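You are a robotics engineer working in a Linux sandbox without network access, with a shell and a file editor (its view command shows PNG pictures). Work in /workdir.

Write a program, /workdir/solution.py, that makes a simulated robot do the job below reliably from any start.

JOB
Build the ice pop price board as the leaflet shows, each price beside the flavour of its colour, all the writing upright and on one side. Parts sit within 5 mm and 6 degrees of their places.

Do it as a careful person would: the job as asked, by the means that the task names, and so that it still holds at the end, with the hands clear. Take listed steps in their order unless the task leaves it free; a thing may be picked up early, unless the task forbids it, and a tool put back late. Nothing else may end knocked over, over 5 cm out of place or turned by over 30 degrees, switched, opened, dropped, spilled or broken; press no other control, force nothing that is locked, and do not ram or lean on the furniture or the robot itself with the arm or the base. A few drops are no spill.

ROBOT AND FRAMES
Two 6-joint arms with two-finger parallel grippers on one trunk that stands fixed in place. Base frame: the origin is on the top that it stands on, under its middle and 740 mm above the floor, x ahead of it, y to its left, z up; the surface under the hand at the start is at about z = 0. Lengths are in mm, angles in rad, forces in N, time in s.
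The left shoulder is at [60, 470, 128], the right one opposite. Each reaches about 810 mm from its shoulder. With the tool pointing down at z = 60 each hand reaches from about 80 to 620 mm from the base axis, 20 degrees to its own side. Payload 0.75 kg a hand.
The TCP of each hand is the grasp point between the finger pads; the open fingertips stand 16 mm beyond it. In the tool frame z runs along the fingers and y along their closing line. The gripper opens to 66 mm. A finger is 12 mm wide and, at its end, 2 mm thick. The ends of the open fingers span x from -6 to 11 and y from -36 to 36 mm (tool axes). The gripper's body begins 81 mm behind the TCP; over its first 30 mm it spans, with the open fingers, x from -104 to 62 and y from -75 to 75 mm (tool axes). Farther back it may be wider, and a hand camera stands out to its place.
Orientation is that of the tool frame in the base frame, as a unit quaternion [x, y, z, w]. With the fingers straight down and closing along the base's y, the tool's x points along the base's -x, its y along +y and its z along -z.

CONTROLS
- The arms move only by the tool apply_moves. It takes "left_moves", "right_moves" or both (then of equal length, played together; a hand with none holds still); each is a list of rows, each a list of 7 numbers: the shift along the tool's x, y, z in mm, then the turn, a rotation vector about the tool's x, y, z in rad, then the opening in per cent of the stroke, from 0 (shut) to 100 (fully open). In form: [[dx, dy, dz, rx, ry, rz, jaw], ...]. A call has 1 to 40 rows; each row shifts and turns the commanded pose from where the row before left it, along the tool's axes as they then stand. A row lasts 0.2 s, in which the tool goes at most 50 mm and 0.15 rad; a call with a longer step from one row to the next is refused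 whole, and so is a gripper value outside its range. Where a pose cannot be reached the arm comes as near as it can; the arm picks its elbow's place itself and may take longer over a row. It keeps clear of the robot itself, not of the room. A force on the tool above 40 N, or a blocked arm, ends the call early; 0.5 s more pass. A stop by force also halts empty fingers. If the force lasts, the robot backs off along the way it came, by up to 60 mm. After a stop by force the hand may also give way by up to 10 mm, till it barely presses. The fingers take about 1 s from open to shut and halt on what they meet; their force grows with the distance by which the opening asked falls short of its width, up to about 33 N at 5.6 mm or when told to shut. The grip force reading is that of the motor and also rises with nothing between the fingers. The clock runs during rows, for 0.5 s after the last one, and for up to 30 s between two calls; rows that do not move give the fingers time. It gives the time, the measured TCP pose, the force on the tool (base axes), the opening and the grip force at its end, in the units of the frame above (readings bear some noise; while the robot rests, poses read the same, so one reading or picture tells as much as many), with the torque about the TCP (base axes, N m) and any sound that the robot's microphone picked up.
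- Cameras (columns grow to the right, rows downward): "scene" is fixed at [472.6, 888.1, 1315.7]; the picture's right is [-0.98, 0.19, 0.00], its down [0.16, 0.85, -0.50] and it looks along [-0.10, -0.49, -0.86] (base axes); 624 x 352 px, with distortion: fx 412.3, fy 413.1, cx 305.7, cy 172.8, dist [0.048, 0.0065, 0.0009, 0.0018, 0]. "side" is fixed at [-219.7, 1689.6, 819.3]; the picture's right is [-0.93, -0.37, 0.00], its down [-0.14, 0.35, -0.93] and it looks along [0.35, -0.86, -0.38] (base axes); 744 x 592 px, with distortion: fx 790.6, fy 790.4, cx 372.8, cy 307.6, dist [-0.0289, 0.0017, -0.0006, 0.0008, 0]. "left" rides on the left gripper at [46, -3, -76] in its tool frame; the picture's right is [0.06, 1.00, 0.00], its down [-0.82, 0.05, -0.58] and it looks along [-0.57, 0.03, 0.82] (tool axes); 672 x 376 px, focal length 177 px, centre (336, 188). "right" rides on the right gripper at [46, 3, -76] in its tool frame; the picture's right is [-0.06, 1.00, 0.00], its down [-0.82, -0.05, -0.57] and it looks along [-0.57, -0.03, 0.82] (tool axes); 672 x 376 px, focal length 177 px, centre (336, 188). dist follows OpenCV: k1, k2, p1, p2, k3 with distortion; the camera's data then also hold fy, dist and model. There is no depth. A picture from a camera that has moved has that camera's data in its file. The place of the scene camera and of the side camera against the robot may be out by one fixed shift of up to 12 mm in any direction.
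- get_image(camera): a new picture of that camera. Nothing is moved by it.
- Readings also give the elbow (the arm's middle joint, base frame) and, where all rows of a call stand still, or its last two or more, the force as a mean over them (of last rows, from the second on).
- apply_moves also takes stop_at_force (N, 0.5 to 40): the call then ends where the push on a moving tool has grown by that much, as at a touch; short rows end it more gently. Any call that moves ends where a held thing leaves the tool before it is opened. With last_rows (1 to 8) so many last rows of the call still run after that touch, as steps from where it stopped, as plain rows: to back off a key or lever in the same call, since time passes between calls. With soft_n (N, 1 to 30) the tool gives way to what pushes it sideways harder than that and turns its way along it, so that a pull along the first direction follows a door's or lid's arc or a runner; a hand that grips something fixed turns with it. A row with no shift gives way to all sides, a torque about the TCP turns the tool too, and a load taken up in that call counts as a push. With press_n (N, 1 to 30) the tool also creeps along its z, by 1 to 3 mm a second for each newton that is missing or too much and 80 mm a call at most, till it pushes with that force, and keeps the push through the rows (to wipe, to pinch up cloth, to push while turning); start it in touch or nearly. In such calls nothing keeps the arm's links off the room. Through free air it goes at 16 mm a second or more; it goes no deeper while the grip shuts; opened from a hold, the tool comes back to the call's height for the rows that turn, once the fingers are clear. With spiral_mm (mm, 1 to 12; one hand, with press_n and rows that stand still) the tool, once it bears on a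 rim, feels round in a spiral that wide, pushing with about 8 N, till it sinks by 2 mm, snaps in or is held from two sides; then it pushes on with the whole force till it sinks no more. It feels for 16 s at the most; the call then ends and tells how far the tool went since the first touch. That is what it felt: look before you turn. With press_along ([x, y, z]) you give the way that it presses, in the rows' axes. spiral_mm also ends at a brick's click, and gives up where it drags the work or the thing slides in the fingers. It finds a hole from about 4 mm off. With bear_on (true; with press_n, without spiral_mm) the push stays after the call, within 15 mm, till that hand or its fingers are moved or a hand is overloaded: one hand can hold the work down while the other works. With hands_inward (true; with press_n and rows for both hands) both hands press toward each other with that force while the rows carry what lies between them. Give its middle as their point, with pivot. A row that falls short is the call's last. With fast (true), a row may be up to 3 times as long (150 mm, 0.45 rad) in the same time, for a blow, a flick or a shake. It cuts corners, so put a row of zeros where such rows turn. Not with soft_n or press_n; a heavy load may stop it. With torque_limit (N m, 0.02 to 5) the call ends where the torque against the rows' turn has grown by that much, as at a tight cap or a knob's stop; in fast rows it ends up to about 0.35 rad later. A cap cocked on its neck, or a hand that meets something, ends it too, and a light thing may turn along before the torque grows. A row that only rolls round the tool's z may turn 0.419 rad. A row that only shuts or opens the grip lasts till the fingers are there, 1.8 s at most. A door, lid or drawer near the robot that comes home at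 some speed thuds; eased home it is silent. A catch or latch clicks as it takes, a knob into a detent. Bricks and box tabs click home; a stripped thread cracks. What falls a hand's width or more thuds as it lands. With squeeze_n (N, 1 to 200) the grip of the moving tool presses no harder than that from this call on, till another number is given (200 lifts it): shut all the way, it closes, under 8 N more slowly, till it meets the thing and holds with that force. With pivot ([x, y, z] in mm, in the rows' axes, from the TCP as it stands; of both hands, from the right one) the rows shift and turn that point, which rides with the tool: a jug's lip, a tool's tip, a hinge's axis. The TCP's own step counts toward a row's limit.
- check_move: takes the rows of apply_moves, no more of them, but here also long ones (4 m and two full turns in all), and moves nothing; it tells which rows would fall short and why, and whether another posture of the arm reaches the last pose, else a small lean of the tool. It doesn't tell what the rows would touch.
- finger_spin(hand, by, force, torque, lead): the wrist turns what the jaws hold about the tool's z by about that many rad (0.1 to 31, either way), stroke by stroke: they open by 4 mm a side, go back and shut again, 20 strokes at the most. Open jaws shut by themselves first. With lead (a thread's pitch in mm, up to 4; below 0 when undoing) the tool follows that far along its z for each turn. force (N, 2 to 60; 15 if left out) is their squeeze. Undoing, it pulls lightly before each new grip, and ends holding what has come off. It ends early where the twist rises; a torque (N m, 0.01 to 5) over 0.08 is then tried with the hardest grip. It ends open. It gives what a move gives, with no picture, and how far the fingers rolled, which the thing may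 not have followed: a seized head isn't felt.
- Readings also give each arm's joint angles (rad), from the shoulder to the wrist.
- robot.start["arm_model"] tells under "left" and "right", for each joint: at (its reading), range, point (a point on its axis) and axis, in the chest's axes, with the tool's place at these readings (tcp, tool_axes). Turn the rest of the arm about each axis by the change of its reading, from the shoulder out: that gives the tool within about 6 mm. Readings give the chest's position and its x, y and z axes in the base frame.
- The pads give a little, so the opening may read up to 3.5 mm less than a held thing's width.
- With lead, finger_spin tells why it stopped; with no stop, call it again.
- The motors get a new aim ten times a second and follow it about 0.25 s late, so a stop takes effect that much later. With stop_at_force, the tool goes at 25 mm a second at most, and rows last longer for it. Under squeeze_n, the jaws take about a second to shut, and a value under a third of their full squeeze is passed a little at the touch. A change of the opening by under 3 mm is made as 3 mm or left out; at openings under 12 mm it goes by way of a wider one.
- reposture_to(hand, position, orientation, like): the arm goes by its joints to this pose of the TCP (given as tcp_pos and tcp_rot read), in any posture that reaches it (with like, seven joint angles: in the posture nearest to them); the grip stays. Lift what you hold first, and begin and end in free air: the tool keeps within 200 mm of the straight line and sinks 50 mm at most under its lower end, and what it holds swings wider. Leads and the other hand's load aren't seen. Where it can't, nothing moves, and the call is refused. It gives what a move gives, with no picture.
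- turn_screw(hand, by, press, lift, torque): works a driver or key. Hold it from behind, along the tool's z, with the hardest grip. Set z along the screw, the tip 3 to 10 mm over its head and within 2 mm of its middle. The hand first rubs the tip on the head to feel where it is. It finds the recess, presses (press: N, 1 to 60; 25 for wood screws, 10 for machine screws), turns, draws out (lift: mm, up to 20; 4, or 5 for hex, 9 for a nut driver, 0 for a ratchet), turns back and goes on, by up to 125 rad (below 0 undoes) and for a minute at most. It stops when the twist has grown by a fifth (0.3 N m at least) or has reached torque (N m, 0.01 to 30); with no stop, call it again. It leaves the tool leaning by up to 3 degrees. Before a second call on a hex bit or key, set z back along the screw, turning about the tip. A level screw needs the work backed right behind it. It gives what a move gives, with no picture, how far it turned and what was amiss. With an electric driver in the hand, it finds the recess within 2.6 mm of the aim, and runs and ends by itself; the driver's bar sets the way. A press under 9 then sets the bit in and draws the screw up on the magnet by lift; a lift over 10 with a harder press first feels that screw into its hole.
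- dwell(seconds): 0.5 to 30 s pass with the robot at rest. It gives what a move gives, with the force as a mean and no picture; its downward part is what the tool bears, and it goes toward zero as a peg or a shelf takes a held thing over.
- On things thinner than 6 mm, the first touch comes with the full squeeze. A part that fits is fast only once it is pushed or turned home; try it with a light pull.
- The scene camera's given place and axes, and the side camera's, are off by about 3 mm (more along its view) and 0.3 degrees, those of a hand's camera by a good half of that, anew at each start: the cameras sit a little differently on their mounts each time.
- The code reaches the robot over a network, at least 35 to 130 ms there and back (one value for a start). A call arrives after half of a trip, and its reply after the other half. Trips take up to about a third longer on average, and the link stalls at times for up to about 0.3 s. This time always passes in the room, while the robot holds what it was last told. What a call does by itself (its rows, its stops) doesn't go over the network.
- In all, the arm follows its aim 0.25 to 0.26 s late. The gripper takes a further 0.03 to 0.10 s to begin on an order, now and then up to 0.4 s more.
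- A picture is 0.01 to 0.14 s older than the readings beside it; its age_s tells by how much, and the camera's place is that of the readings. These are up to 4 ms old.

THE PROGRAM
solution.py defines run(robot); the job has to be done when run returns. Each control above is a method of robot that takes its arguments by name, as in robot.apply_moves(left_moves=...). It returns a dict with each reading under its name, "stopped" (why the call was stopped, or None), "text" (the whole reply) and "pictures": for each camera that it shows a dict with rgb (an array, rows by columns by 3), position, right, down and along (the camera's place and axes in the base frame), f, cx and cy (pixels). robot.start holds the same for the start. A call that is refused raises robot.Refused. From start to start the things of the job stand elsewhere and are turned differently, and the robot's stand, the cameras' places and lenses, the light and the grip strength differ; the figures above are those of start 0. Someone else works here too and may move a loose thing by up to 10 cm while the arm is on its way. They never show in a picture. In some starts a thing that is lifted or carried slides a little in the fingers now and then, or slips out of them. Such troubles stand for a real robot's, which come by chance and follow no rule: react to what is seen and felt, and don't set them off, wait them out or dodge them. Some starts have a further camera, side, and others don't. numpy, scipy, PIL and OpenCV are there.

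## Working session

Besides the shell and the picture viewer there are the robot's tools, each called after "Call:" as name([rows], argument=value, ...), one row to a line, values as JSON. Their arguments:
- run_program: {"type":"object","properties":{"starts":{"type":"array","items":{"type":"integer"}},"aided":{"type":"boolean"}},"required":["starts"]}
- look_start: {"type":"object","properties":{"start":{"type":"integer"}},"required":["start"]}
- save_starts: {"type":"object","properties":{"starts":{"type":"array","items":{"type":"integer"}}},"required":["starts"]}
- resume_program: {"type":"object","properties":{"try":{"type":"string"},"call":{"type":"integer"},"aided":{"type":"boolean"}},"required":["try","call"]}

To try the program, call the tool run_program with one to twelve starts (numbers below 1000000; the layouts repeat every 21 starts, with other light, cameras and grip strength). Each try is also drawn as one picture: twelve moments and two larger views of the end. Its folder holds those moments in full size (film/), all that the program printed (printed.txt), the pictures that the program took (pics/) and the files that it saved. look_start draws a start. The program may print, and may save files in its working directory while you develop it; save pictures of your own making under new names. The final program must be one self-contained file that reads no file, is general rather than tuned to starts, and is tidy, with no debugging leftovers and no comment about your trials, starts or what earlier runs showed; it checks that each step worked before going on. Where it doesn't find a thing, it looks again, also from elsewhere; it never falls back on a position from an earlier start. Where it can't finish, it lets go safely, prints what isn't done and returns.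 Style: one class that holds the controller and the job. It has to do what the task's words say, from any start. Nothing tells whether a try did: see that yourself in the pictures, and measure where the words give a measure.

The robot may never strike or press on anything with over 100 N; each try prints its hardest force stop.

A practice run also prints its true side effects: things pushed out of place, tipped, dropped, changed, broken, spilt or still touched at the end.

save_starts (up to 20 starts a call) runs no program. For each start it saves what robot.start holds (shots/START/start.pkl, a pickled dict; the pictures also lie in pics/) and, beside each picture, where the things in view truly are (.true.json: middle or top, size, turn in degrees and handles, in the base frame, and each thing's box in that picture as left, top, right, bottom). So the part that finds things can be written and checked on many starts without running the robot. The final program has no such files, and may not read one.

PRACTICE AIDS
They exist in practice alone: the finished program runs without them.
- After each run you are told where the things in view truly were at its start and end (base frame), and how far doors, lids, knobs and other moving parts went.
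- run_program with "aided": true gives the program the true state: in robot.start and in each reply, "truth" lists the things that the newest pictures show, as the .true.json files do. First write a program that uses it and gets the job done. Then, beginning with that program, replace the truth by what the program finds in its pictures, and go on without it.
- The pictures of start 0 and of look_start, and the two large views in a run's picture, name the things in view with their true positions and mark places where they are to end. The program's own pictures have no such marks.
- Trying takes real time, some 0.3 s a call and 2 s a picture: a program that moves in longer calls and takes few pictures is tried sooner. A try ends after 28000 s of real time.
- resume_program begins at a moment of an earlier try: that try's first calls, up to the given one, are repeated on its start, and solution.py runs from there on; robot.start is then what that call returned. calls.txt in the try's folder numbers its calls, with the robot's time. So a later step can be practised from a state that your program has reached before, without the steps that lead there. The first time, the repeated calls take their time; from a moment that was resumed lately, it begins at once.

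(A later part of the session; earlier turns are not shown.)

```bash
cd /workdir && ls -la . src runs | head -100 && cat src/1_geometry.py
```

```text
.:
total 503160
drwxr-xr-x  8 agent agent      4096 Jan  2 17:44 .
drwxr-xr-x 22 root  root       4096 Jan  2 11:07 ..
-rw-r--r--  1 agent agent       745 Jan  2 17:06 a1.py
-rw-r--r--  1 agent agent       961 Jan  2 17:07 a2.py
-rw-r--r--  1 agent agent      3013 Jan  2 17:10 a3.py
-rw-r--r--  1 agent agent      2246 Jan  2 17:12 a4.py
-rw-r--r--  1 agent agent      1802 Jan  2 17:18 a5.py
-rw-r--r--  1 agent agent      1635 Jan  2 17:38 b1.py
-rw-r--r--  1 agent agent      2206 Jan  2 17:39 b2.py
-rw-r--r--  1 agent agent      1286 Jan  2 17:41 b3.py
-rw-r--r--  1 agent agent 215379949 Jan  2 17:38 cal.pkl
-rw-r--r--  1 agent agent  15454016 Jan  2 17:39 colours.npy
-rw-r--r--  1 agent agent      2213 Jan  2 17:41 devlib.py
-rw-r--r--  1 agent agent      1487 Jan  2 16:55 e1.py
-rw-r--r--  1 agent agent      1653 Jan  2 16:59 e2.py
-rw-r--r--  1 agent agent      4234 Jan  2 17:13 e3.py
-rw-r--r--  1 agent agent   6974881 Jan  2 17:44 faces.pkl
-rw-r--r--  1 agent agent  26058525 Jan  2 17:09 fits.pkl
-rw-r--r--  1 agent agent 251215788 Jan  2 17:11 fits2.pkl
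-rw-r--r--  1 agent agent      3596 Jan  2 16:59 lib0.py
-rw-r--r--  1 agent agent      1314 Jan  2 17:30 mock.py
drwxr-xr-x  2 agent agent      4096 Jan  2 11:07 pics
-rw-r--r--  1 agent agent      1610 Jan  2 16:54 plan.py
drwxr-xr-x 20 agent agent      4096 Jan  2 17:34 runs
drwxr-xr-x 22 agent agent      4096 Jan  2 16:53 shots
-rw-r--r--  1 agent agent     22543 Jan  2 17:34 solution.py
drwxr-xr-x  2 agent agent      4096 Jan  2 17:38 src
drwxr-xr-x  3 agent agent      4096 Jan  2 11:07 start0
-rw-r--r--  1 agent agent       238 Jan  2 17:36 t1.py
-rw-r--r--  1 agent agent       358 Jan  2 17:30 t2.py
-rw-r--r--  1 agent agent      1320 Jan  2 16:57 tools.py
drwxr-xr-x  2 agent agent      4096 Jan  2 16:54 v
-rw-r--r--  1 agent agent      6680 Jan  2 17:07 vis0.py

runs:
total 80
drwxr-xr-x 20 agent agent 4096 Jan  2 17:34 .
drwxr-xr-x  8 agent agent 4096 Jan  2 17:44 ..
drwxr-xr-x  4 agent agent 4096 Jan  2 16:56 002_start0
drwxr-xr-x  4 agent agent 4096 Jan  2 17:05 003_start1
drwxr-xr-x  4 agent agent 4096 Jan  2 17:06 003_start18
drwxr-xr-x  4 agent agent 4096 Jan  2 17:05 003_start4
drwxr-xr-x  4 agent agent 4096 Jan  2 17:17 004_start1
drwxr-xr-x  4 agent agent 4096 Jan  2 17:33 005_start0
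drwxr-xr-x  4 agent agent 4096 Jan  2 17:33 005_start10
drwxr-xr-x  4 agent agent 4096 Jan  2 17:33 005_start11
drwxr-xr-x  4 agent agent 4096 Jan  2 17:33 005_start12
drwxr-xr-x  4 agent agent 4096 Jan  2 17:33 005_start16
drwxr-xr-x  4 agent agent 4096 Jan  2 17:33 005_start19
drwxr-xr-x  4 agent agent 4096 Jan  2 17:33 005_start2
drwxr-xr-x  4 agent agent 4096 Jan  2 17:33 005_start3
drwxr-xr-x  4 agent agent 4096 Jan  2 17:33 005_start5
drwxr-xr-x  4 agent agent 4096 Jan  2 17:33 005_start6
drwxr-xr-x  4 agent agent 4096 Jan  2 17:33 005_start7
drwxr-xr-x  4 agent agent 4096 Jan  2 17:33 005_start9
drwxr-xr-x  4 agent agent 4096 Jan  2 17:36 006_start0

src:
total 72
drwxr-xr-x 2 agent agent  4096 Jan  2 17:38 .
drwxr-xr-x 8 agent agent  4096 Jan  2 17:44 ..
-rw-r--r-- 1 agent agent  9231 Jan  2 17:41 1_geometry.py
-rw-r--r-- 1 agent agent  2087 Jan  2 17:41 2_parts.py
-rw-r--r-- 1 agent agent 14058 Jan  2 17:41 3_pictures.py
-rw-r--r-- 1 agent agent 12220 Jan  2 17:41 4_motion.py
-rw-r--r-- 1 agent agent  8931 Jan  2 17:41 5_seeing.py
-rw-r--r-- 1 agent agent  1157 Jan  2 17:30 collect.py
-rw-r--r-- 1 agent agent   973 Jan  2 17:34 steps.py
"""Builds the ice pop price board: three posts, five rows of slat and price tile, the headboard.

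Both arms are calibrated on the way against the things that their cameras see: one Kalman filter
holds the arms' errors and the places of all things, and is fed by the things' edges in each picture.
Lengths are in mm, angles in rad. Poses are 4 x 4 matrices; most functions also take stacks of them.
"""
from functools import cache
from itertools import islice
from types import SimpleNamespace

import cv2
import numpy as np
from numpy.linalg import inv, norm
from scipy.linalg import block_diag
from scipy.ndimage import grey_dilation
from scipy.sparse.csgraph import dijkstra
from scipy.spatial.transform import Rotation

HANDS = ("left", "right")
OTHER = {"left": "right", "right": "left"}
X, Y, Z = np.eye(3)


# ---------------------------------------------------------------- geometry

def frame(shift=(0, 0, 0), turn=(0, 0, 0)):
    """The pose with this shift and this rotation vector."""
    shift, turn = np.broadcast_arrays(np.asarray(shift, float), np.asarray(turn, float))
    pose = np.zeros(shift.shape[:-1] + (4, 4))
    rotation = Rotation.from_rotvec(turn.reshape(-1, 3).copy()).as_matrix()
    pose[..., :3, :3] = rotation.reshape(shift.shape[:-1] + (3, 3))
    pose[..., :3, 3] = shift
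    pose[..., 3, 3] = 1
    return pose


def from_axes(x, y, z, origin):
    pose = frame(origin + 0 * z)
    pose[..., :3, :3] = np.stack(np.broadcast_arrays(x, y, z), -1)
    return pose


def from_twist(vector):
    return frame(vector[..., :3], vector[..., 3:])


def twist(pose):
    """Shift and rotation vector of a pose, as six numbers."""
    turn = Rotation.from_matrix(pose[..., :3, :3].reshape(-1, 3, 3)).as_rotvec()
    return np.concatenate([pose[..., :3, 3], turn.reshape(pose.shape[:-2] + (3,))], -1)


def unit(vector):
    return vector / (norm(vector, axis=-1, keepdims=True) + 1e-12)


def moved(pose, points):
    """The points (any shape) as carried by each of the poses."""
    flat = np.reshape(points, (-1, 3)) @ np.swapaxes(pose[..., :3, :3], -1, -2) + pose[..., None, :3, 3]
    return flat.reshape(pose.shape[:-2] + np.shape(points))


def raised(pose, heights):
    return frame(np.multiply.outer(heights, Z)) @ pose


def doubt_of(shift, turn, axes=np.eye(4)):
    """The covariance of a twist that has these standard deviations along and about the given axes."""
    carry = block_diag(axes[:3, :3], axes[:3, :3])
    carry[:3, 3:] = np.cross(axes[:3, 3], axes[:3, :3].T).T
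    return carry @ np.diag(np.r_[shift * np.ones(3), turn * np.ones(3)] ** 2) @ carry.T


def span(size):
    return (-size, size) if np.isscalar(size) else tuple(sorted(size))


def solid(x, y, z, top_x=None, top_y=None):
    """Eight corners: a rectangle at the first height and one at the second. A number n means -n..n."""
    levels = ((x, y, z[0]), (x if top_x is None else top_x, y if top_y is None else top_y, z[1]))
    return np.array([(a, b, height) for xs, ys, height in levels for b in span(ys) for a in span(xs)], float)


FACES = np.array([(0, 2, 4, 6), (1, 3, 5, 7), (0, 1, 4, 5), (2, 3, 6, 7), (0, 1, 2, 3), (4, 5, 6, 7)])
EDGES = np.array([(a, a + bit) for a in range(8) for bit in (1, 2, 4) if not a & bit])


def planes(solids):
    """Outward normals and offsets of the solids' faces."""
    corners = solids[..., FACES, :]
    normals = unit(np.cross(corners[..., 3, :] - corners[..., 0, :], corners[..., 2, :] - corners[..., 1, :]))
    outward = corners.mean(-2) - solids.mean(-2, keepdims=True)
    normals *= np.sign((normals * outward).sum(-1, keepdims=True))
    return normals, (normals * corners[..., 0, :]).sum(-1)


def separation(moving, fixed, enough=30.0):
    """For each set of moving solids, a lower bound on its distance to the fixed ones."""
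    def beyond(faces, corners):
        return ((faces[0] @ np.swapaxes(corners, -1, -2)).min(-1) - faces[1]).max(-1)

    low, high = moving.min(2)[:, :, None], moving.max(2)[:, :, None]
    apart = np.maximum(low - fixed.max(1), fixed.min(1) - high).max(-1)
    sets, first, second = np.nonzero(apart < enough)
    result = np.full(len(moving), enough)
    if len(sets):
        near = moving[sets, first]
        gaps = np.maximum(beyond(planes(near), fixed[second]), beyond([p[second] for p in planes(fixed)], near))
        np.minimum.at(result, sets, np.maximum(gaps, apart[sets, first, second]))
    return result


def cast(solids, rays):
    """Where rays from the origin first hit: multiple of the ray, index of the solid (or -1), normal."""
    normals, offsets = planes(solids)
    slope = (rays @ normals.reshape(-1, 3).T).reshape(len(rays), -1, 6)
    reach = offsets / np.where(abs(slope) < 1e-9, 1e-9, slope)
    entries = np.where(slope < -1e-9, reach, -np.inf)
    entry = entries.max(-1)
    entry[(entry < 1e-3) | (entry >= np.where(slope < -1e-9, np.inf, reach).min(-1))] = 1e9
    rows, index = np.arange(len(rays)), entry.argmin(1)
    depth = entry[rows, index]
    hit = depth < 1e9
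    return depth, np.where(hit, index, -1), normals[index, entries[rows, index].argmax(-1)] * hit[:, None]


# ---------------------------------------------------------------- the robot

SHOULDER = {"left": np.array([60.0, 470, 128]), "right": np.array([60.0, -470, 128])}
JOINT_SIGNS = {"left": np.array([-1, 1, 1, -1, 1, -1]), "right": np.ones(6)}
ELBOW, FOREARM, WRIST_TO_TCP, STROKE = np.array([60.0, 0, 300]), 300.0, 199.7, 66.0
JOINT_LOW = np.array([-2.6, -1.4, 0.5, -1.9, 0.3, -2.95])
JOINT_HIGH = np.array([2.6, 1.17, 2.95, 1.9, 2.13, 2.95])
JOINT_LEVERS = np.array([500, 550, 400, 220, 260, 160])
FRICTION_LAG = np.array([4.5, 9, 6, 3, 3, 5]) / 1000
DOWN, HALF_TURN = frame(turn=np.pi * Y), frame(turn=np.pi * Z)

# The error of an arm: joint offsets, then twists of its base, its tool, its camera, and a part that
# changes as the arm moves.
OFFSETS, BASE, TOOL, MOUNT, SLOP = (slice(6 * i, 6 * i + 6) for i in range(5))
ARM_SIGMA = np.array([0.015, 0.006, 0.01, 0.05, 0.02, 0.05, 1, 1, 1.5, 0.008, 0.008, 0.001,
                      3, 2, 3, 0.004, 0.004, 0.02, 1, 1, 1, 0.003, 0.003, 0.003,
                      0.6, 0.6, 0.6, 0.002, 0.002, 0.002])

UPPER_ARM_SHAPE = np.array([solid(28, 42, (20, 325)), solid((0, 90), 42, (272, 330))])
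FOREARM_SHAPE = np.array([solid(32, 38, (0, 200)), solid(28, 34, (200, 325))])
GRIPPER_SHAPE = np.array([solid((-20, 26), 75, (-104, -81)), solid(22, 32, (-142, -104)),
                          solid((40, 62), 12, (-100, -73)), solid((-104, -58), 23, (-135, -88)),
                          solid((-62, 50), 12, (-140, -104)), solid(30, 32, (-225, -142))])
ROBOT_STAND = np.array([solid(42, 42, (0, 50)), solid(36, 36, (50, 105)),
                        solid((-23, 13), 18, (100, 600), (-178, -142)), solid((-190, -60), 50, (600, 780))]
                       + [block + SHOULDER[hand] * (1, 1, 0) for hand in HANDS
                          for block in (solid(85, 85, (0, 20)), solid(52, 52, (20, 146)))])
ROOM = np.array([solid(1500, 1500, (-200, 0)), solid((800, 1000), 1500, (0, 1500))])


def hand_shape(gap):
    fingers = []
    for side in (-1, 1):
        root = (side * gap / 2, side * (gap / 2 + 24))
        fingers += [solid((-25, 30), root, (-42, 16), (-5, 7), (side * gap / 2, side * (gap / 2 + 2))),
                    solid((-18, 24), root, (-81, -42), (-25, 30))]
    return np.concatenate([fingers, GRIPPER_SHAPE])


def link_poses(hand, q):
    """Poses of the upper arm, the forearm and the tool for these joint angles."""
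    upper = frame(SHOULDER[hand], Z * q[..., 0:1]) @ frame(turn=Y * q[..., 1:2])
    fore = upper @ frame(ELBOW, Y * q[..., 2:3])
    wrist = fore @ frame(FOREARM * Z, Z * q[..., 3:4]) @ frame(turn=Y * q[..., 4:5])
    return upper, fore, wrist @ frame(WRIST_TO_TCP * Z, Z * q[..., 5:6])


def joint_angles(hand, tool):
    """Joint angles for these tool poses; where out of reach, those of the stretched arm."""
    x, y, z = np.moveaxis(tool[..., :3, 3] - WRIST_TO_TCP * tool[..., :3, 2] - SHOULDER[hand], -1, 0)
    upper, kink = norm(ELBOW), np.arctan2(ELBOW[0], ELBOW[2])
    bend = np.arccos(np.clip((x * x + y * y + z * z - upper ** 2 - FOREARM ** 2) / (2 * upper * FOREARM), -1, 1))
    lean = np.arctan2(np.hypot(x, y), z) - np.arctan2(FOREARM * np.sin(bend), upper + FOREARM * np.cos(bend))
    waist = np.arctan2(y, x)
    rest = inv(frame(turn=np.multiply.outer(waist, Z)) @ frame(turn=np.multiply.outer(lean + bend, Y))) @ tool
    return np.stack([waist, lean - kink, bend + kink, np.arctan2(rest[..., 1, 2], rest[..., 0, 2]),
                     np.arccos(np.clip(rest[..., 2, 2], -1, 1)), np.arctan2(rest[..., 2, 1], -rest[..., 2, 0])], -1)


def base_error(hand, errors):
    plate = frame(SHOULDER[hand] * (1, 1, 0))
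    return plate @ from_twist(errors[..., BASE]) @ inv(plate)


def true_links(hand, q, errors):
    """As link_poses, for an arm with these errors."""
    upper, fore, tool = (base_error(hand, errors) @ link for link in link_poses(hand, q + errors[..., OFFSETS]))
    return upper, fore, tool @ from_twist(errors[..., TOOL] + errors[..., SLOP])


def effort(step):
    """About how far the hand and its load sweep in this step of the joints."""
    return norm(step * JOINT_LEVERS, axis=-1)
```

```bash
cd /workdir && cat src/2_parts.py src/3_pictures.py
```

```text
# ---------------------------------------------------------------- the things

# A part's frame has x along the board and z up; its writing faces -y. A post's origin is at its shoulder.
ROWS = ("green", "brown", "yellow", "pink", "white")
SOCKETS = (-131.0, 45.0, 131.0)
FOOT_TOP, BLOCK_TOP, POST_TOP, PIN_TOP, TENON, ROW_HEIGHT = 40.0, 37.0, 162.0, 176.0, 30.0, 32.0

SHAPES = {
    "foot": np.array([solid(170, 60, (0, FOOT_TOP))]),
    "block": np.array([solid(100, 35, (0, BLOCK_TOP))]),
    "post": np.array([solid(13, (4.4 * side, 12 * side), (0, 157.5)) for side in (-1, 1)]
                     + [solid(13, (4.4 * side, 12 * side), (157.5, POST_TOP), None, (7.4 * side, 12 * side))
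                        for side in (-1, 1)]
                     + [solid(5, 8, (0, 157.5)), solid(7, 9, (-27, 0)), solid(5, 7, (-TENON, -27), 7, 9)]),
    "slat": np.array([solid(74, 9, (0, ROW_HEIGHT)), solid(82, 3.3, (0, ROW_HEIGHT))]),
    "tile": np.array([solid(29, 9, (0, ROW_HEIGHT)), solid(37, 3.3, (0, ROW_HEIGHT))]),
    "headboard": np.array([solid(150, 15, (0, 22)), solid(122, 4, (22, 56)), solid(122, 4, (56, 78), 70)]),
    "leaflet": np.array([solid(210, 96, (0, 265), None, (34, 40))]),
}
# What takes up room as well, but has no sharp edges to be measured.
ROUND_SHAPES = {"post": np.array([solid(4, 4, (157.5, PIN_TOP))])}
BULK = {kind: np.concatenate([shape, ROUND_SHAPES.get(kind, shape[:0])]) for kind, shape in SHAPES.items()}
LINES = {kind: shape[:, EDGES].reshape(-1, 2, 3) for kind, shape in SHAPES.items()}
LINES["foot"] = np.concatenate([LINES["foot"]] + [solid(7.6, 9.8, (FOOT_TOP, 0))[[(0, 1), (1, 3), (3, 2), (2, 0)], :] + x * X
                                                  for x in SOCKETS])
MODEL_DOUBT = doubt_of(0.12, 0.001)
# Half length, depth, lowest and highest level of the field that bears writing.
WRITING_FIELD = {"slat": (45, 9, 7, 25), "tile": (24, 9, 7, 25), "headboard": (55, 4, 34, 66)}
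TABLE_AREA = ((-80, -720), (790, 720))
STANDING_DOUBT = doubt_of((3, 3, 0.05), (0.001, 0.001, 0.05))
SOCKET_DOUBT = doubt_of(0.5, (0.012, 0.012, 0.03))


# ---------------------------------------------------------------- pictures

PROFILE_STEP = 0.5
# Ranges of hue (degrees), saturation and value, in a picture in which the table is grey of value 1.
COLOURS = {"green": ((80, 135), (0.3, 1), (0.12, 9)), "yellow": ((33.5, 65), (0.55, 1), (0.25, 9)),
           "pink": ((-75, -11), (0.4, 1), (0.3, 9)), "blue": ((205, 250), (0.48, 1), (0.1, 9)),
           "white": ((190, 265), (0.07, 0.36), (0.55, 9)), "brown": ((-40, 22), (0.16, 0.8), (0.1, 0.8)),
           "dark wood": ((-45, 28), (0.14, 0.8), (0.1, 0.85)), "light wood": ((15, 34), (0.34, 1), (0.08, 1.2)),
           "table": ((-90, 270), (0, 0.07), (0.7, 1.3)), "black": ((-90, 270), (0, 0.4), (0, 0.36))}


def colour_maps(rgb, table):
    hsv = cv2.cvtColor((cv2.GaussianBlur(rgb.astype(np.float32), (3, 3), 0.5) / table).astype(np.float32), cv2.COLOR_RGB2HSV)
    hsv[..., 0] = (hsv[..., 0] + 90) % 360 - 90
    return {name: cv2.inRange(hsv, *np.array(ranges, float).T.copy()) for name, ranges in COLOURS.items()}


def table_colour(rgb, tint=None):
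    """The colour of the table top: that of most of the upper picture, or that of the pixels of the known tint."""
    pixels = rgb[:140:2, ::2].reshape(-1, 3) + 1.0
    if tint is None:
        pixels = pixels[(pixels[:, 1] > 110) & (pixels[:, 2] < pixels[:, 0]) & (pixels[:, 2] > 0.55 * pixels[:, 0])]
        return np.median(pixels, 0)
    alike = (abs(pixels / pixels[:, 1:2] - tint).max(1) < 0.05) & (pixels[:, 1] > 100)
    return tint * (np.percentile(pixels[alike, 1], 60) if alike.mean() > 0.04 else 190)


def to_pixels(view, points):
    return points[..., :2] / np.maximum(points[..., 2:], 1e-3) * view.focal + view.centre


def to_rays(view, pixels):
    return np.concatenate([(pixels - view.centre) / view.focal, np.ones(pixels.shape[:-1] + (1,))], -1)


def in_picture(view, points, border=4):
    pixels, size = to_pixels(view, points), np.array(view.image.shape[1::-1])
    return (points[..., 2] > 10) & (pixels > border).all(-1) & (pixels < size - 1 - border).all(-1)


def sample(image, pixels, how=cv2.INTER_LINEAR):
    return cv2.remap(image, pixels.astype(np.float32), None, how, borderMode=cv2.BORDER_REPLICATE)


def across(solids, rays):
    """Which of the solids (in a camera's frame) may lie on any of the rays."""
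    low, high = rays[:, :2].min(0), rays[:, :2].max(0)
    flat, depth = solids[..., :2], solids[..., 2:]
    return ~((flat < low * depth).all(1) | (flat > high * depth).all(1) | (depth < 0).all(1)).any(1)


def visible_edges(view, relative, kind, others):
    """Points on the thing's edges that the camera should see, with their normals in the picture."""
    lines = moved(relative, LINES[kind])
    counts = norm(lines[:, 1] - lines[:, 0], axis=1) * view.focal / np.maximum(norm(lines, axis=2).min(1), 40) / 3
    counts = np.clip(counts, 1, 50).astype(int)
    line = np.repeat(np.arange(len(lines)), counts)
    share = np.concatenate([(np.arange(count) + 0.5) / count for count in counts])
    points = lines[line, 0] + share[:, None] * (lines[line, 1] - lines[line, 0])
    keep = in_picture(view, points)
    if keep.sum() < 10:
        return None
    line, points = line[keep], points[keep]
    pixels = to_pixels(view, points)
    normals = unit(to_pixels(view, points + 0.1 * unit(lines[line, 1] - lines[line, 0])) - pixels)[:, ::-1] * (1, -1)

    # An edge counts where it parts two surfaces, each of which fills the next pixels.
    rays = to_rays(view, pixels + np.array([-2, -0.03, 0.03, 2])[:, None, None] * normals).reshape(-1, 3)
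    own = moved(relative, BULK[kind])
    depth, index, facing = cast(np.concatenate([own, others[across(others, rays)]]), rays)
    depth, index, facing = depth.reshape(4, -1), index.reshape(4, -1), facing.reshape(4, -1, 3)
    mine = (index >= 0) & (index < len(own))

    def same(a, b):
        flush = ((facing[a] * facing[b]).sum(1) > 0.98) & (abs(depth[a] - depth[b]) < 0.2 * points[:, 2])
        return np.where(mine[a] | mine[b], mine[a] & mine[b] & flush, True)

    drawn = line >= len(SHAPES[kind]) * len(EDGES)
    keep = ((abs(depth[1:3].min(0) - points[:, 2]) < 0.7) & (~same(1, 2) | drawn) & same(0, 1) & same(2, 3)
            & (mine[1] | mine[2]) & (mine | (depth > points[:, 2] - 1)).all(0)
            & ~(mine & (index >= len(SHAPES[kind]))).any(0))
    if keep.sum() < 10:
        return None
    normals = (normals * np.where(mine[1], 1, -1)[:, None])[keep]
    points, line = points[keep], line[keep]
    slope = np.hstack([normals, -(normals * points[:, :2]).sum(1, keepdims=True) / points[:, 2:]])
    slope = slope * view.focal / points[:, 2:] @ relative[:3, :3]
    return SimpleNamespace(
        pixels=pixels[keep], normals=normals, outline=(mine[1] != mine[2])[keep], drawn=drawn[keep],
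        share=1 / np.sqrt(np.maximum(np.bincount(line)[line], 6) / 6),
        jacobian=np.hstack([slope, np.cross(moved(inv(relative), points), slope)]))


def edge_profiles(view, edges, colour, reach):
    """Along each normal: offsets, the steepness of the picture, and how well it suits an edge of this colour."""
    offsets = np.arange(-reach - 2, reach + 2.01, PROFILE_STEP)
    spots = edges.pixels[:, None] + offsets[:, None] * edges.normals[:, None]
    sideways = edges.normals[:, None, ::-1] * (1, -1)
    values = sum(sample(view.image, spots + side * sideways, cv2.INTER_CUBIC) for side in (-1, 0, 1)) / 3
    light = values[:, 2:-6] + values[:, 6:-2] + 0.02
    steepness = norm(values[:, 5:-3] - values[:, 3:-5], axis=2)
    contrast = norm((values[:, 5:-3] - values[:, 3:-5]) / light, axis=2)
    own = sample(view.colours[colour], spots) / 255
    inner, outer = own[:, :-8], own[:, 8:]
    suits = np.where(edges.outline[:, None], (0.15 + 0.85 * inner) * (1 - 0.6 * outer),
                     np.where(edges.drawn[:, None], np.maximum(inner, outer), 0.4 * inner * outer))
    return offsets[4:-4], steepness, np.clip((contrast - 0.015) / 0.08, 0, 1) * suits


def search_edges(edges, offsets, merit, prior, random):
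    """The twist within the prior that puts most edges on good places."""
    some = random.permutation(len(merit))[:150]
    jacobian, merit, share = edges.jacobian[some], merit[some], edges.share[some]
    mean, spread, stiffness = np.zeros(6), prior, inv(prior)
    for _ in range(8):
        size = np.sqrt(((jacobian @ spread) * jacobian).sum(1).mean())
        width = int(max(1.5, 0.6 * size) / PROFILE_STEP)
        smooth = grey_dilation(merit, structure=-np.linspace(-1, 1, 2 * width + 1)[None] ** 2)
        guesses = mean + random.normal(size=(1200, 6)) @ np.linalg.cholesky(spread).T
        index = np.rint((guesses @ jacobian.T - offsets[0]) / PROFILE_STEP).clip(0, len(offsets) - 1).astype(int)
        score = 60 * smooth[np.arange(len(some)), index] @ share / share.sum() - ((guesses @ stiffness) * guesses).sum(1) / 2
        best = guesses[np.argsort(-score)[:30]]
        mean, spread = best[:10].mean(0), np.cov(best.T) + 1e-4 * prior
        if size < 0.7:
            break
    return mean


def nearest_edges(offsets, steepness, merit, expected):
    """The offset of the best steep place near each expected one, and its merit."""
    left, middle, right = steepness[:, :-2], steepness[:, 1:-1], steepness[:, 2:]
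    worth = ((middle >= left) & (middle > right)) * merit[:, 1:-1]
    pick = np.arange(len(merit)), (worth * np.exp(-((offsets[1:-1] - expected[:, None]) / 1.3) ** 2)).argmax(1)
    fine = (left[pick] - right[pick]) / np.minimum(left[pick] - 2 * middle[pick] + right[pick], -1e-9) / 2
    return offsets[1:-1][pick[1]] + PROFILE_STEP * fine.clip(-1, 1), worth[pick]


def fit_edges(view, relative, thing, prior, others, random):
    """Fits the thing to the picture: the twist from its expected pose, the information gained, the share of
    its outline that was found. None if too little of it can be seen."""
    change, stiffness = np.zeros(6), inv(prior)
    for attempt in range(4):
        edges = visible_edges(view, relative @ from_twist(change), thing.kind, others)
        if edges is None:
            return None
        jacobian, step = edges.jacobian, np.zeros(6)
        size = 0 if attempt else np.sqrt(np.percentile(((jacobian @ prior) * jacobian).sum(1), 90))
        offsets, steepness, merit = edge_profiles(view, edges, thing.colour, int(np.clip(3 * size, 4, 60)))
        if size > 0.7:
            step = search_edges(edges, offsets, merit, prior, random)
        for width in (1.5, 1.0, 0.7, 0.6):
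            found, worth = nearest_edges(offsets, steepness, merit, jacobian @ step)
            weight = edges.share * worth / (1 + ((found - jacobian @ step) / width) ** 2) ** 2 / 0.4 ** 2
            information = jacobian.T @ (jacobian * weight[:, None])
            step = np.linalg.solve(information + stiffness, jacobian.T @ (weight * found) - stiffness @ change)
        change = twist(from_twist(change) @ from_twist(step))
        if abs(jacobian @ step).max() < 1.5:
            break
    matched = (abs(found - jacobian @ step) < 1) & (worth > 0.2)
    share = edges.share * edges.outline
    return SimpleNamespace(change=change, information=information, size=share.sum(),
                           support=share @ matched / (share.sum() + 1e-9), edges=edges, matched=matched, res=found - jacobian @ step)


def occupancy(views, colour, points):
    """For each point, from 0 to 1, how well the views agree that it lies in something of this colour."""
    flat = points.reshape(-1, 3).astype(np.float32)
    count = len(flat)
    flat = np.resize(flat, (count // 1000 + 1, 1000, 3))
    tally = np.zeros(flat.shape[:2] + (2,), np.float32)
    for view in views:
        if colour not in view.votes:
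            own, table = view.colours[colour] / 255, view.colours["table"] / 255
            other = (1 - own) * (1 - table) * (view.colours["black"] == 0)
            view.votes[colour] = np.dstack([own, 2 * table + 0.4 * other]).astype(np.float32)
        seen = moved(inv(view.camera).astype(np.float32), flat)
        pixels = np.where(seen[..., 2:] > 10, to_pixels(view, seen), -9).clip(-9, 9999).astype(np.float32)
        tally += cv2.remap(view.votes[colour], pixels, None, cv2.INTER_LINEAR)
    own, against = tally.reshape(-1, 2)[:count].T
    return (own / (own + against + 0.3)).reshape(points.shape[:-1])


def depth_outside(solids, points):
    """For each point about its distance from the solids, below 0 inside them."""
    normals, offsets = planes(solids)
    return ((points @ normals.reshape(-1, 3).T).reshape(len(points), -1, 6) - offsets).max(-1).min(-1)


@cache
def probes(kind):
    """Points just inside the thing and points all round it."""
    shape = SHAPES[kind]
    points = np.random.default_rng(0).uniform(shape.min((0, 1)) - 20, shape.max((0, 1)) + 20, (20000, 3))
    depth = depth_outside(shape, points)
    return points[(depth < -1.5) & (depth > -8)][:50], points[(depth > 6) & (depth < 16)][:70]


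def likely_poses(views, thing, rests, area, taken, random):
    """Poses at which the colours suit the thing, best first. It is sought in the given resting poses, shifted
    over the area (two corners) and turned about the vertical, but not inside the taken solids."""
    inside, around = probes(thing.kind)

    def merit(poses):
        points = moved(poses, np.vstack([inside, around]))
        values = occupancy(views, thing.colour, points)
        return values[:, :len(inside)].mean(1) - 0.8 * values[:, len(inside):].mean(1)

    spots = np.mgrid[area[0][0]:area[1][0]:6, area[0][1]:area[1][1]:6, 0:1].reshape(3, -1).T
    turns = frame(turn=np.outer(np.arange(0, 2 * np.pi if thing.kind in ("leaflet", "post") else np.pi, 0.16), Z))
    rough = []
    for rest in rests:
        middle = moved(rest, inside.mean(0))
        values = occupancy(views, thing.colour, spots + middle[2] * Z)
        seeds = spots[values > 0.45]
        if len(seeds):
            seeds = random.permutation(seeds[depth_outside(taken, seeds + middle[2] * Z) > 6])[:200]
            poses = (frame(seeds)[:, None] @ turns @ frame(middle * (-1, -1, 0)) @ rest).reshape(-1, 4, 4)
            rough += zip(merit(poses), poses) if len(poses) else []
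    rough.sort(key=lambda entry: -entry[0])

    starts, found = [], []
    for score, pose in rough[:600]:
        if len(starts) < 5 and score > 0.15 and all(norm(pose[:3, 3] - other[:3, 3]) > 30 or abs(pose[2, :3] @ other[2, :3]) < 0.7
                                                     for other in starts):
            starts.append(pose)
    for pose in starts:
        for size in (1, 0.6, 0.3, 0.15):
            steps = random.normal(size=(200, 6)) * size * (10, 10, 0, 0, 0, 0.1)
            poses = frame(pose[:3, 3]) @ from_twist(steps) @ frame(-pose[:3, 3]) @ pose
            scores = merit(poses)
            pose = frame(pose[:3, 3]) @ from_twist(steps[np.argsort(-scores)[:10]].mean(0)) @ frame(-pose[:3, 3]) @ pose
        found.append((scores.max(), pose))
    return [pose for score, pose in sorted(found, key=lambda entry: -entry[0]) if score > 0.3]


def face_picture(view, relative, kind, side, others):
    """The middle of the face at this side (-1 or 1 along y), unwarped, and the pixels it spans per mm."""
    length, depth, low, high = WRITING_FIELD[kind]
    x, z = np.meshgrid(np.linspace(-length, length, 48), np.linspace(high, low, 14))
    points = moved(relative, np.stack([-side * x, side * depth + 0 * x, z], -1))
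    some = points[::4, ::5].reshape(-1, 3)
    hidden = cast(np.concatenate([others, moved(relative, BULK[kind])]), some)[0] < 0.99
    if hidden.any() or not in_picture(view, points).all():
        return None, 0
    pixels = to_pixels(view, points)
    slopes = np.stack([(pixels[7, -1] - pixels[7, 0]) / (2 * length), (pixels[0, 24] - pixels[-1, 24]) / (high - low)])
    return sample(view.image, pixels) ** 0.45, np.linalg.svd(slopes)[1][-1]


def ink(face):
    """How much the face varies along its rows, beyond a smooth change of light."""
    return norm(face - cv2.blur(face, (13, 1)), axis=2).mean() / norm(face, axis=2).mean()
```

```bash
cd /workdir && cat src/4_motion.py
```

```text
# ---------------------------------------------------------------- the job

HOME = (240, 390, 320, -30, 0)
# Poses of the left hand (the right one's are mirrored): x, y, z, then heading and lean in degrees.
SURVEY = ((300, 200, 300, 0, 0), (200, 200, 290, 0, 8), (340, 170, 310, 0, -24), (360, 260, 330, -10, -44),
          (300, 170, 300, -80, -20), (280, 190, 300, -90, 0), (280, 340, 310, -90, 0), (330, 420, 320, 0, -15),
          (270, 400, 290, 0, 8), (330, 400, 310, 60, -20))
UNSURVEYED = np.array([solid((150, 800), 700, (0, 215)), solid((480, 800), 700, (0, 270))])


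def stand_pose(hand, x, y, z, heading, lean):
    side = 1 if hand == "left" else -1
    return frame((x, side * y, z), side * np.radians(heading) * Z) @ DOWN @ frame(turn=np.radians(lean) * Y)


def read_tool(reply, hand):
    tool = link_poses(hand, np.delete(reply[hand + "_joint angles"], 2) * JOINT_SIGNS[hand])[2]
    tool[:3, 3] = reply[hand + "_tcp_pos"]
    return tool


def read_camera(picture):
    return from_twist(twist(from_axes(picture["right"], picture["down"], picture["along"], picture["position"])))


class PriceBoard:
    """Holds the robot and what is known about the table, and builds the board."""

    def __init__(self, robot):
        self.robot = robot
        self.random = np.random.default_rng(0)
        self.things = []
        self.unknown = UNSURVEYED
        self.covariance = np.diag(np.tile(ARM_SIGMA, 2) ** 2)
        self.arms = {}
        for index, hand in enumerate(HANDS):
            picture = robot.start["pictures"][hand]
            tool = read_tool(robot.start, hand)
            self.arms[hand] = SimpleNamespace(
                q=joint_angles(hand, tool), aim=None, gap=STROKE, opening=STROKE, load=None, tint=None, slop_at=np.zeros(6),
                mount=inv(tool) @ read_camera(picture), lag=np.stack([np.zeros(6), FRICTION_LAG], 1),
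                lag_covariance=np.tile(np.diag([0.006, 0.002]) ** 2, (6, 1, 1)),
                errors=np.zeros(len(ARM_SIGMA)), slots=np.arange(len(ARM_SIGMA)) + index * len(ARM_SIGMA))
        self.foot = self.add_thing("foot", "foot", "dark wood")
        self.block = self.add_thing("post block", "block", "dark wood")
        self.leaflet = self.add_thing("leaflet", "leaflet", "white")
        self.posts = [self.add_thing(f"post {number}", "post", "light wood") for number in (1, 2, 3)]
        self.slats = [self.add_thing(f"{colour} slat", "slat", colour) for colour in ROWS]
        self.tiles = [self.add_thing(f"{colour} tile", "tile", colour) for colour in ROWS]
        self.headboard = self.add_thing("headboard", "headboard", "blue")

    # ------------------------------------------------------------ where things are

    def tool(self, hand):
        return true_links(hand, self.arms[hand].q, self.arms[hand].errors)[2]

    def pose(self, thing):
        """The thing's pose on the table; that of a held thing is kept in the frame of the tool."""
        return self.tool(thing.holder) @ thing.pose if thing.holder else thing.pose

    def joints(self, hand, tool):
        """Joint readings at which the tool truly has these poses."""
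        errors = self.arms[hand].errors
        ideal = inv(base_error(hand, errors)) @ tool @ inv(from_twist(errors[TOOL] + errors[SLOP]))
        return joint_angles(hand, ideal) - errors[OFFSETS]

    def body(self, hand, q, gap=None):
        """The arm's solids at these joint angles: upper arm first, then forearm, then hand."""
        shapes = UPPER_ARM_SHAPE, FOREARM_SHAPE, hand_shape(self.arms[hand].gap if gap is None else gap)
        links = true_links(hand, q, self.arms[hand].errors)
        return np.concatenate([moved(link, shape) for link, shape in zip(links, shapes)], -3)

    def obstacles(self, without=()):
        shapes = [moved(thing.pose, BULK[thing.kind]) for thing in self.things
                  if thing.pose is not None and not thing.holder and not any(thing is t for t in without)]
        return np.concatenate([ROOM, ROBOT_STAND, self.unknown] + shapes)

    def loaded_body(self, hand, q):
        load, body = self.arms[hand].load, self.body(hand, q)
        if load is None:
            return body
        tool = true_links(hand, q, self.arms[hand].errors)[2]
        return np.concatenate([body, moved(tool @ load.pose, BULK[load.kind])], -3)

    def room(self, hand, q, obstacles, gap=None):
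        """Clearance of the arm at each row of joint angles (with its load, if no gap is given)."""
        body = self.loaded_body(hand, q) if gap is None else self.body(hand, q, gap)
        clearance = separation(body[:, 1:], obstacles)
        return np.where(((q > JOINT_LOW) & (q < JOINT_HIGH)).all(1), clearance, -99)

    def other_arm(self, hand):
        return self.loaded_body(OTHER[hand], self.arms[OTHER[hand]].q)

    # ------------------------------------------------------------ moving

    def read(self, reply):
        for hand, arm in self.arms.items():
            q = joint_angles(hand, read_tool(reply, hand))
            arm.lag_covariance[:, 0, 0] += effort(q - arm.q) * 0.0002 ** 2
            arm.q, arm.gap = q, reply[hand + "_finger_gap"]
            self.drift(hand, q)

    def synchronise(self, hand):
        """Makes the commanded pose, from which all rows count, equal to the measured one."""
        arm = self.arms[hand]
        tool = link_poses(hand, arm.q)[2]
        try:
            self.read(self.robot.reposture_to(
                hand=hand, position=tool[:3, 3].tolist(), orientation=Rotation.from_matrix(tool[:3, :3]).as_quat().tolist(),
                like=np.insert(arm.q * JOINT_SIGNS[hand], 2, 0).tolist()))
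        except self.robot.Refused:
            pass
        arm.aim = arm.q.copy()

    def play(self, hand, aims):
        """Commands these joint angles in turn. Raises RuntimeError if the arm is stopped or loses its load."""
        arm = self.arms[hand]
        for first in range(0, len(aims), 40):
            batch = aims[first:first + 40]
            poses = link_poses(hand, np.vstack([arm.aim, batch]))[2]
            rows = [step + [min(100.0, 100 * arm.opening / STROKE)] for step in twist(inv(poses[:-1]) @ poses[1:]).tolist()]
            reply = self.robot.apply_moves(**{hand + "_moves": rows})
            self.read(reply)
            arm.aim = batch[-1]
            if reply["stopped"]:
                arm.aim = arm.q.copy()
                if "measured one" not in reply["stopped"]:
                    self.synchronise(hand)
            self.check_loads(reply["stopped"] or "")
            if reply["stopped"]:
                raise RuntimeError(reply["stopped"])

    def follow(self, hand, path, slack=0.002, free=True):
        """Runs along a path of joint angles. A joint lags its aim by its sag plus, against the way that it goes,
        its friction: both are made up for, and learnt anew from each move through free air."""
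        arm = self.arms[hand]
        mark, side, aims = arm.q, np.zeros(6), [arm.aim]
        for q in path:
            moving = abs(q - mark) > slack
            side = np.where(moving, np.sign(q - mark), side)
            mark = np.where(moving, q, mark)
            aim = q + arm.lag[:, 0] + side * arm.lag[:, 1]
            poses = link_poses(hand, np.array([aims[-1], aim]))[2]
            step = twist(inv(poses[0]) @ poses[1])
            count = int(max(norm(step[:3]) / 47, norm(step[3:]) / 0.14)) + 1
            aims += list(np.linspace(aims[-1], aim, count + 1)[1:])
        self.play(hand, np.array(aims[1:] + aims[-1:]))
        for joint in np.nonzero(side * free)[0]:
            covariance, weights = arm.lag_covariance[joint], np.array([1, side[joint]])
            covariance[0, 0] += 0.001 ** 2
            gain = covariance @ weights / (weights @ covariance @ weights + 0.002 ** 2)
            arm.lag[joint] += gain * np.clip(arm.aim[joint] - arm.q[joint] - weights @ arm.lag[joint], -0.02, 0.02)
            covariance -= np.outer(gain, weights @ covariance)

    def settle(self, hand, tool, tolerance=1.2, tries=4):
        """Corrects the pose until the tool is this near to the given one."""
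        for _ in range(tries):
            miss = twist(inv(tool) @ self.tool(hand))
            if max(norm(miss[:3]), 90 * norm(miss[3:])) < tolerance:
                return
            self.follow(hand, [self.joints(hand, tool)], slack=0.001)

    def glide(self, hand, tool, step=14.0, free=True):
        """Moves the tool along a straight line."""
        start = self.tool(hand)
        way = twist(inv(start) @ tool)
        count = int(max(norm(way[:3]), 250 * norm(way[3:])) / step) + 1
        poses = start @ from_twist(np.outer(np.arange(1, count + 1) / count, way))
        self.follow(hand, self.joints(hand, poses), free=free)

    def set_opening(self, hand, opening):
        arm = self.arms[hand]
        if arm.opening != opening:
            arm.opening = opening
            self.play(hand, np.array([arm.aim] * 2))

    def route(self, hand, goal):
        """Corners of a path through free room to these joint angles, or None."""
        start = self.arms[hand].q
        obstacles = np.concatenate([self.obstacles(), self.other_arm(hand)])
        ends = np.array([start, goal])
        end_room = self.room(hand, ends, obstacles)
        if end_room[1] < 0:
            return None

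        def free(a, b):
            q = np.linspace(a, b, int(effort(b - a) / 25) + 2)
            needed = np.minimum(22, (end_room - 1 + 0.1 * effort(q[:, None] - ends)).min(1))
            return all((self.room(hand, q[i::3], obstacles) >= needed[i::3]).all() for i in range(min(3, len(q))))

        if free(start, goal):
            return [goal]
        poses = true_links(hand, ends, self.arms[hand].errors)[2]
        shifts = self.random.normal(size=(60, 3)) * np.linspace(0, 1, 60)[:, None] * (90, 90, 40) + 70 * Z
        near = self.joints(hand, frame(shifts)[:, None] @ poses).reshape(-1, 6)
        between = np.linspace(start, goal, 60) + self.random.normal(size=(60, 6)) * (.3, .3, .3, .4, .3, .6) - (0, .3, 0, 0, 0, 0)
        corners = np.vstack([near, between, self.joints(hand, stand_pose(hand, *HOME))])
        corners = np.vstack([ends, corners[self.room(hand, corners, obstacles) > 12]])
        lengths = effort(corners[:, None] - corners) + 60
        checked = set()
        for _ in range(400):
            distances, before = dijkstra(lengths, indices=0, return_predecessors=True)
            if not np.isfinite(distances[1]):
                break
            chain = [1]
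            while chain[0] != 0:
                chain.insert(0, before[chain[0]])
            for a, b in zip(chain, chain[1:]):
                if (a, b) not in checked and not free(corners[a], corners[b]):
                    lengths[a, b] = lengths[b, a] = np.inf
                    break
                checked.add((a, b))
            else:
                return list(corners[chain[1:]])
        return None

    def run_route(self, hand, corners):
        path = [self.arms[hand].q]
        for corner in corners:
            start, step = path[-1], corner - path[-1]
            poses = link_poses(hand, np.linspace(start, corner, 9))[2]
            ways = twist(inv(poses[:-1]) @ poses[1:])
            count = int(8 * max(norm(ways[:, :3], axis=1).max() / 42, norm(ways[:, 3:], axis=1).max() / 0.13)) + 2
            speeds = np.minimum(np.minimum(np.arange(count), np.arange(count)[::-1]) + 1, 2)
            path += list(start + np.outer(np.cumsum(speeds) / speeds.sum(), step))
        self.follow(hand, path[1:])

    def travel(self, hand, tool, may_clear=True):
        """Takes the tool to this pose around all obstacles; the other arm makes way if it has to."""
        corners = self.route(hand, self.joints(hand, tool))
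        if corners is None and may_clear:
            self.park(OTHER[hand])
            corners = self.route(hand, self.joints(hand, tool))
        if corners is None:
            raise RuntimeError(f"no free way for the {hand} arm")
        self.run_route(hand, corners)

    def park(self, hand):
        home = stand_pose(hand, *HOME)
        if effort(self.joints(hand, home) - self.arms[hand].q) > 30:
            self.travel(hand, home, may_clear=False)
```

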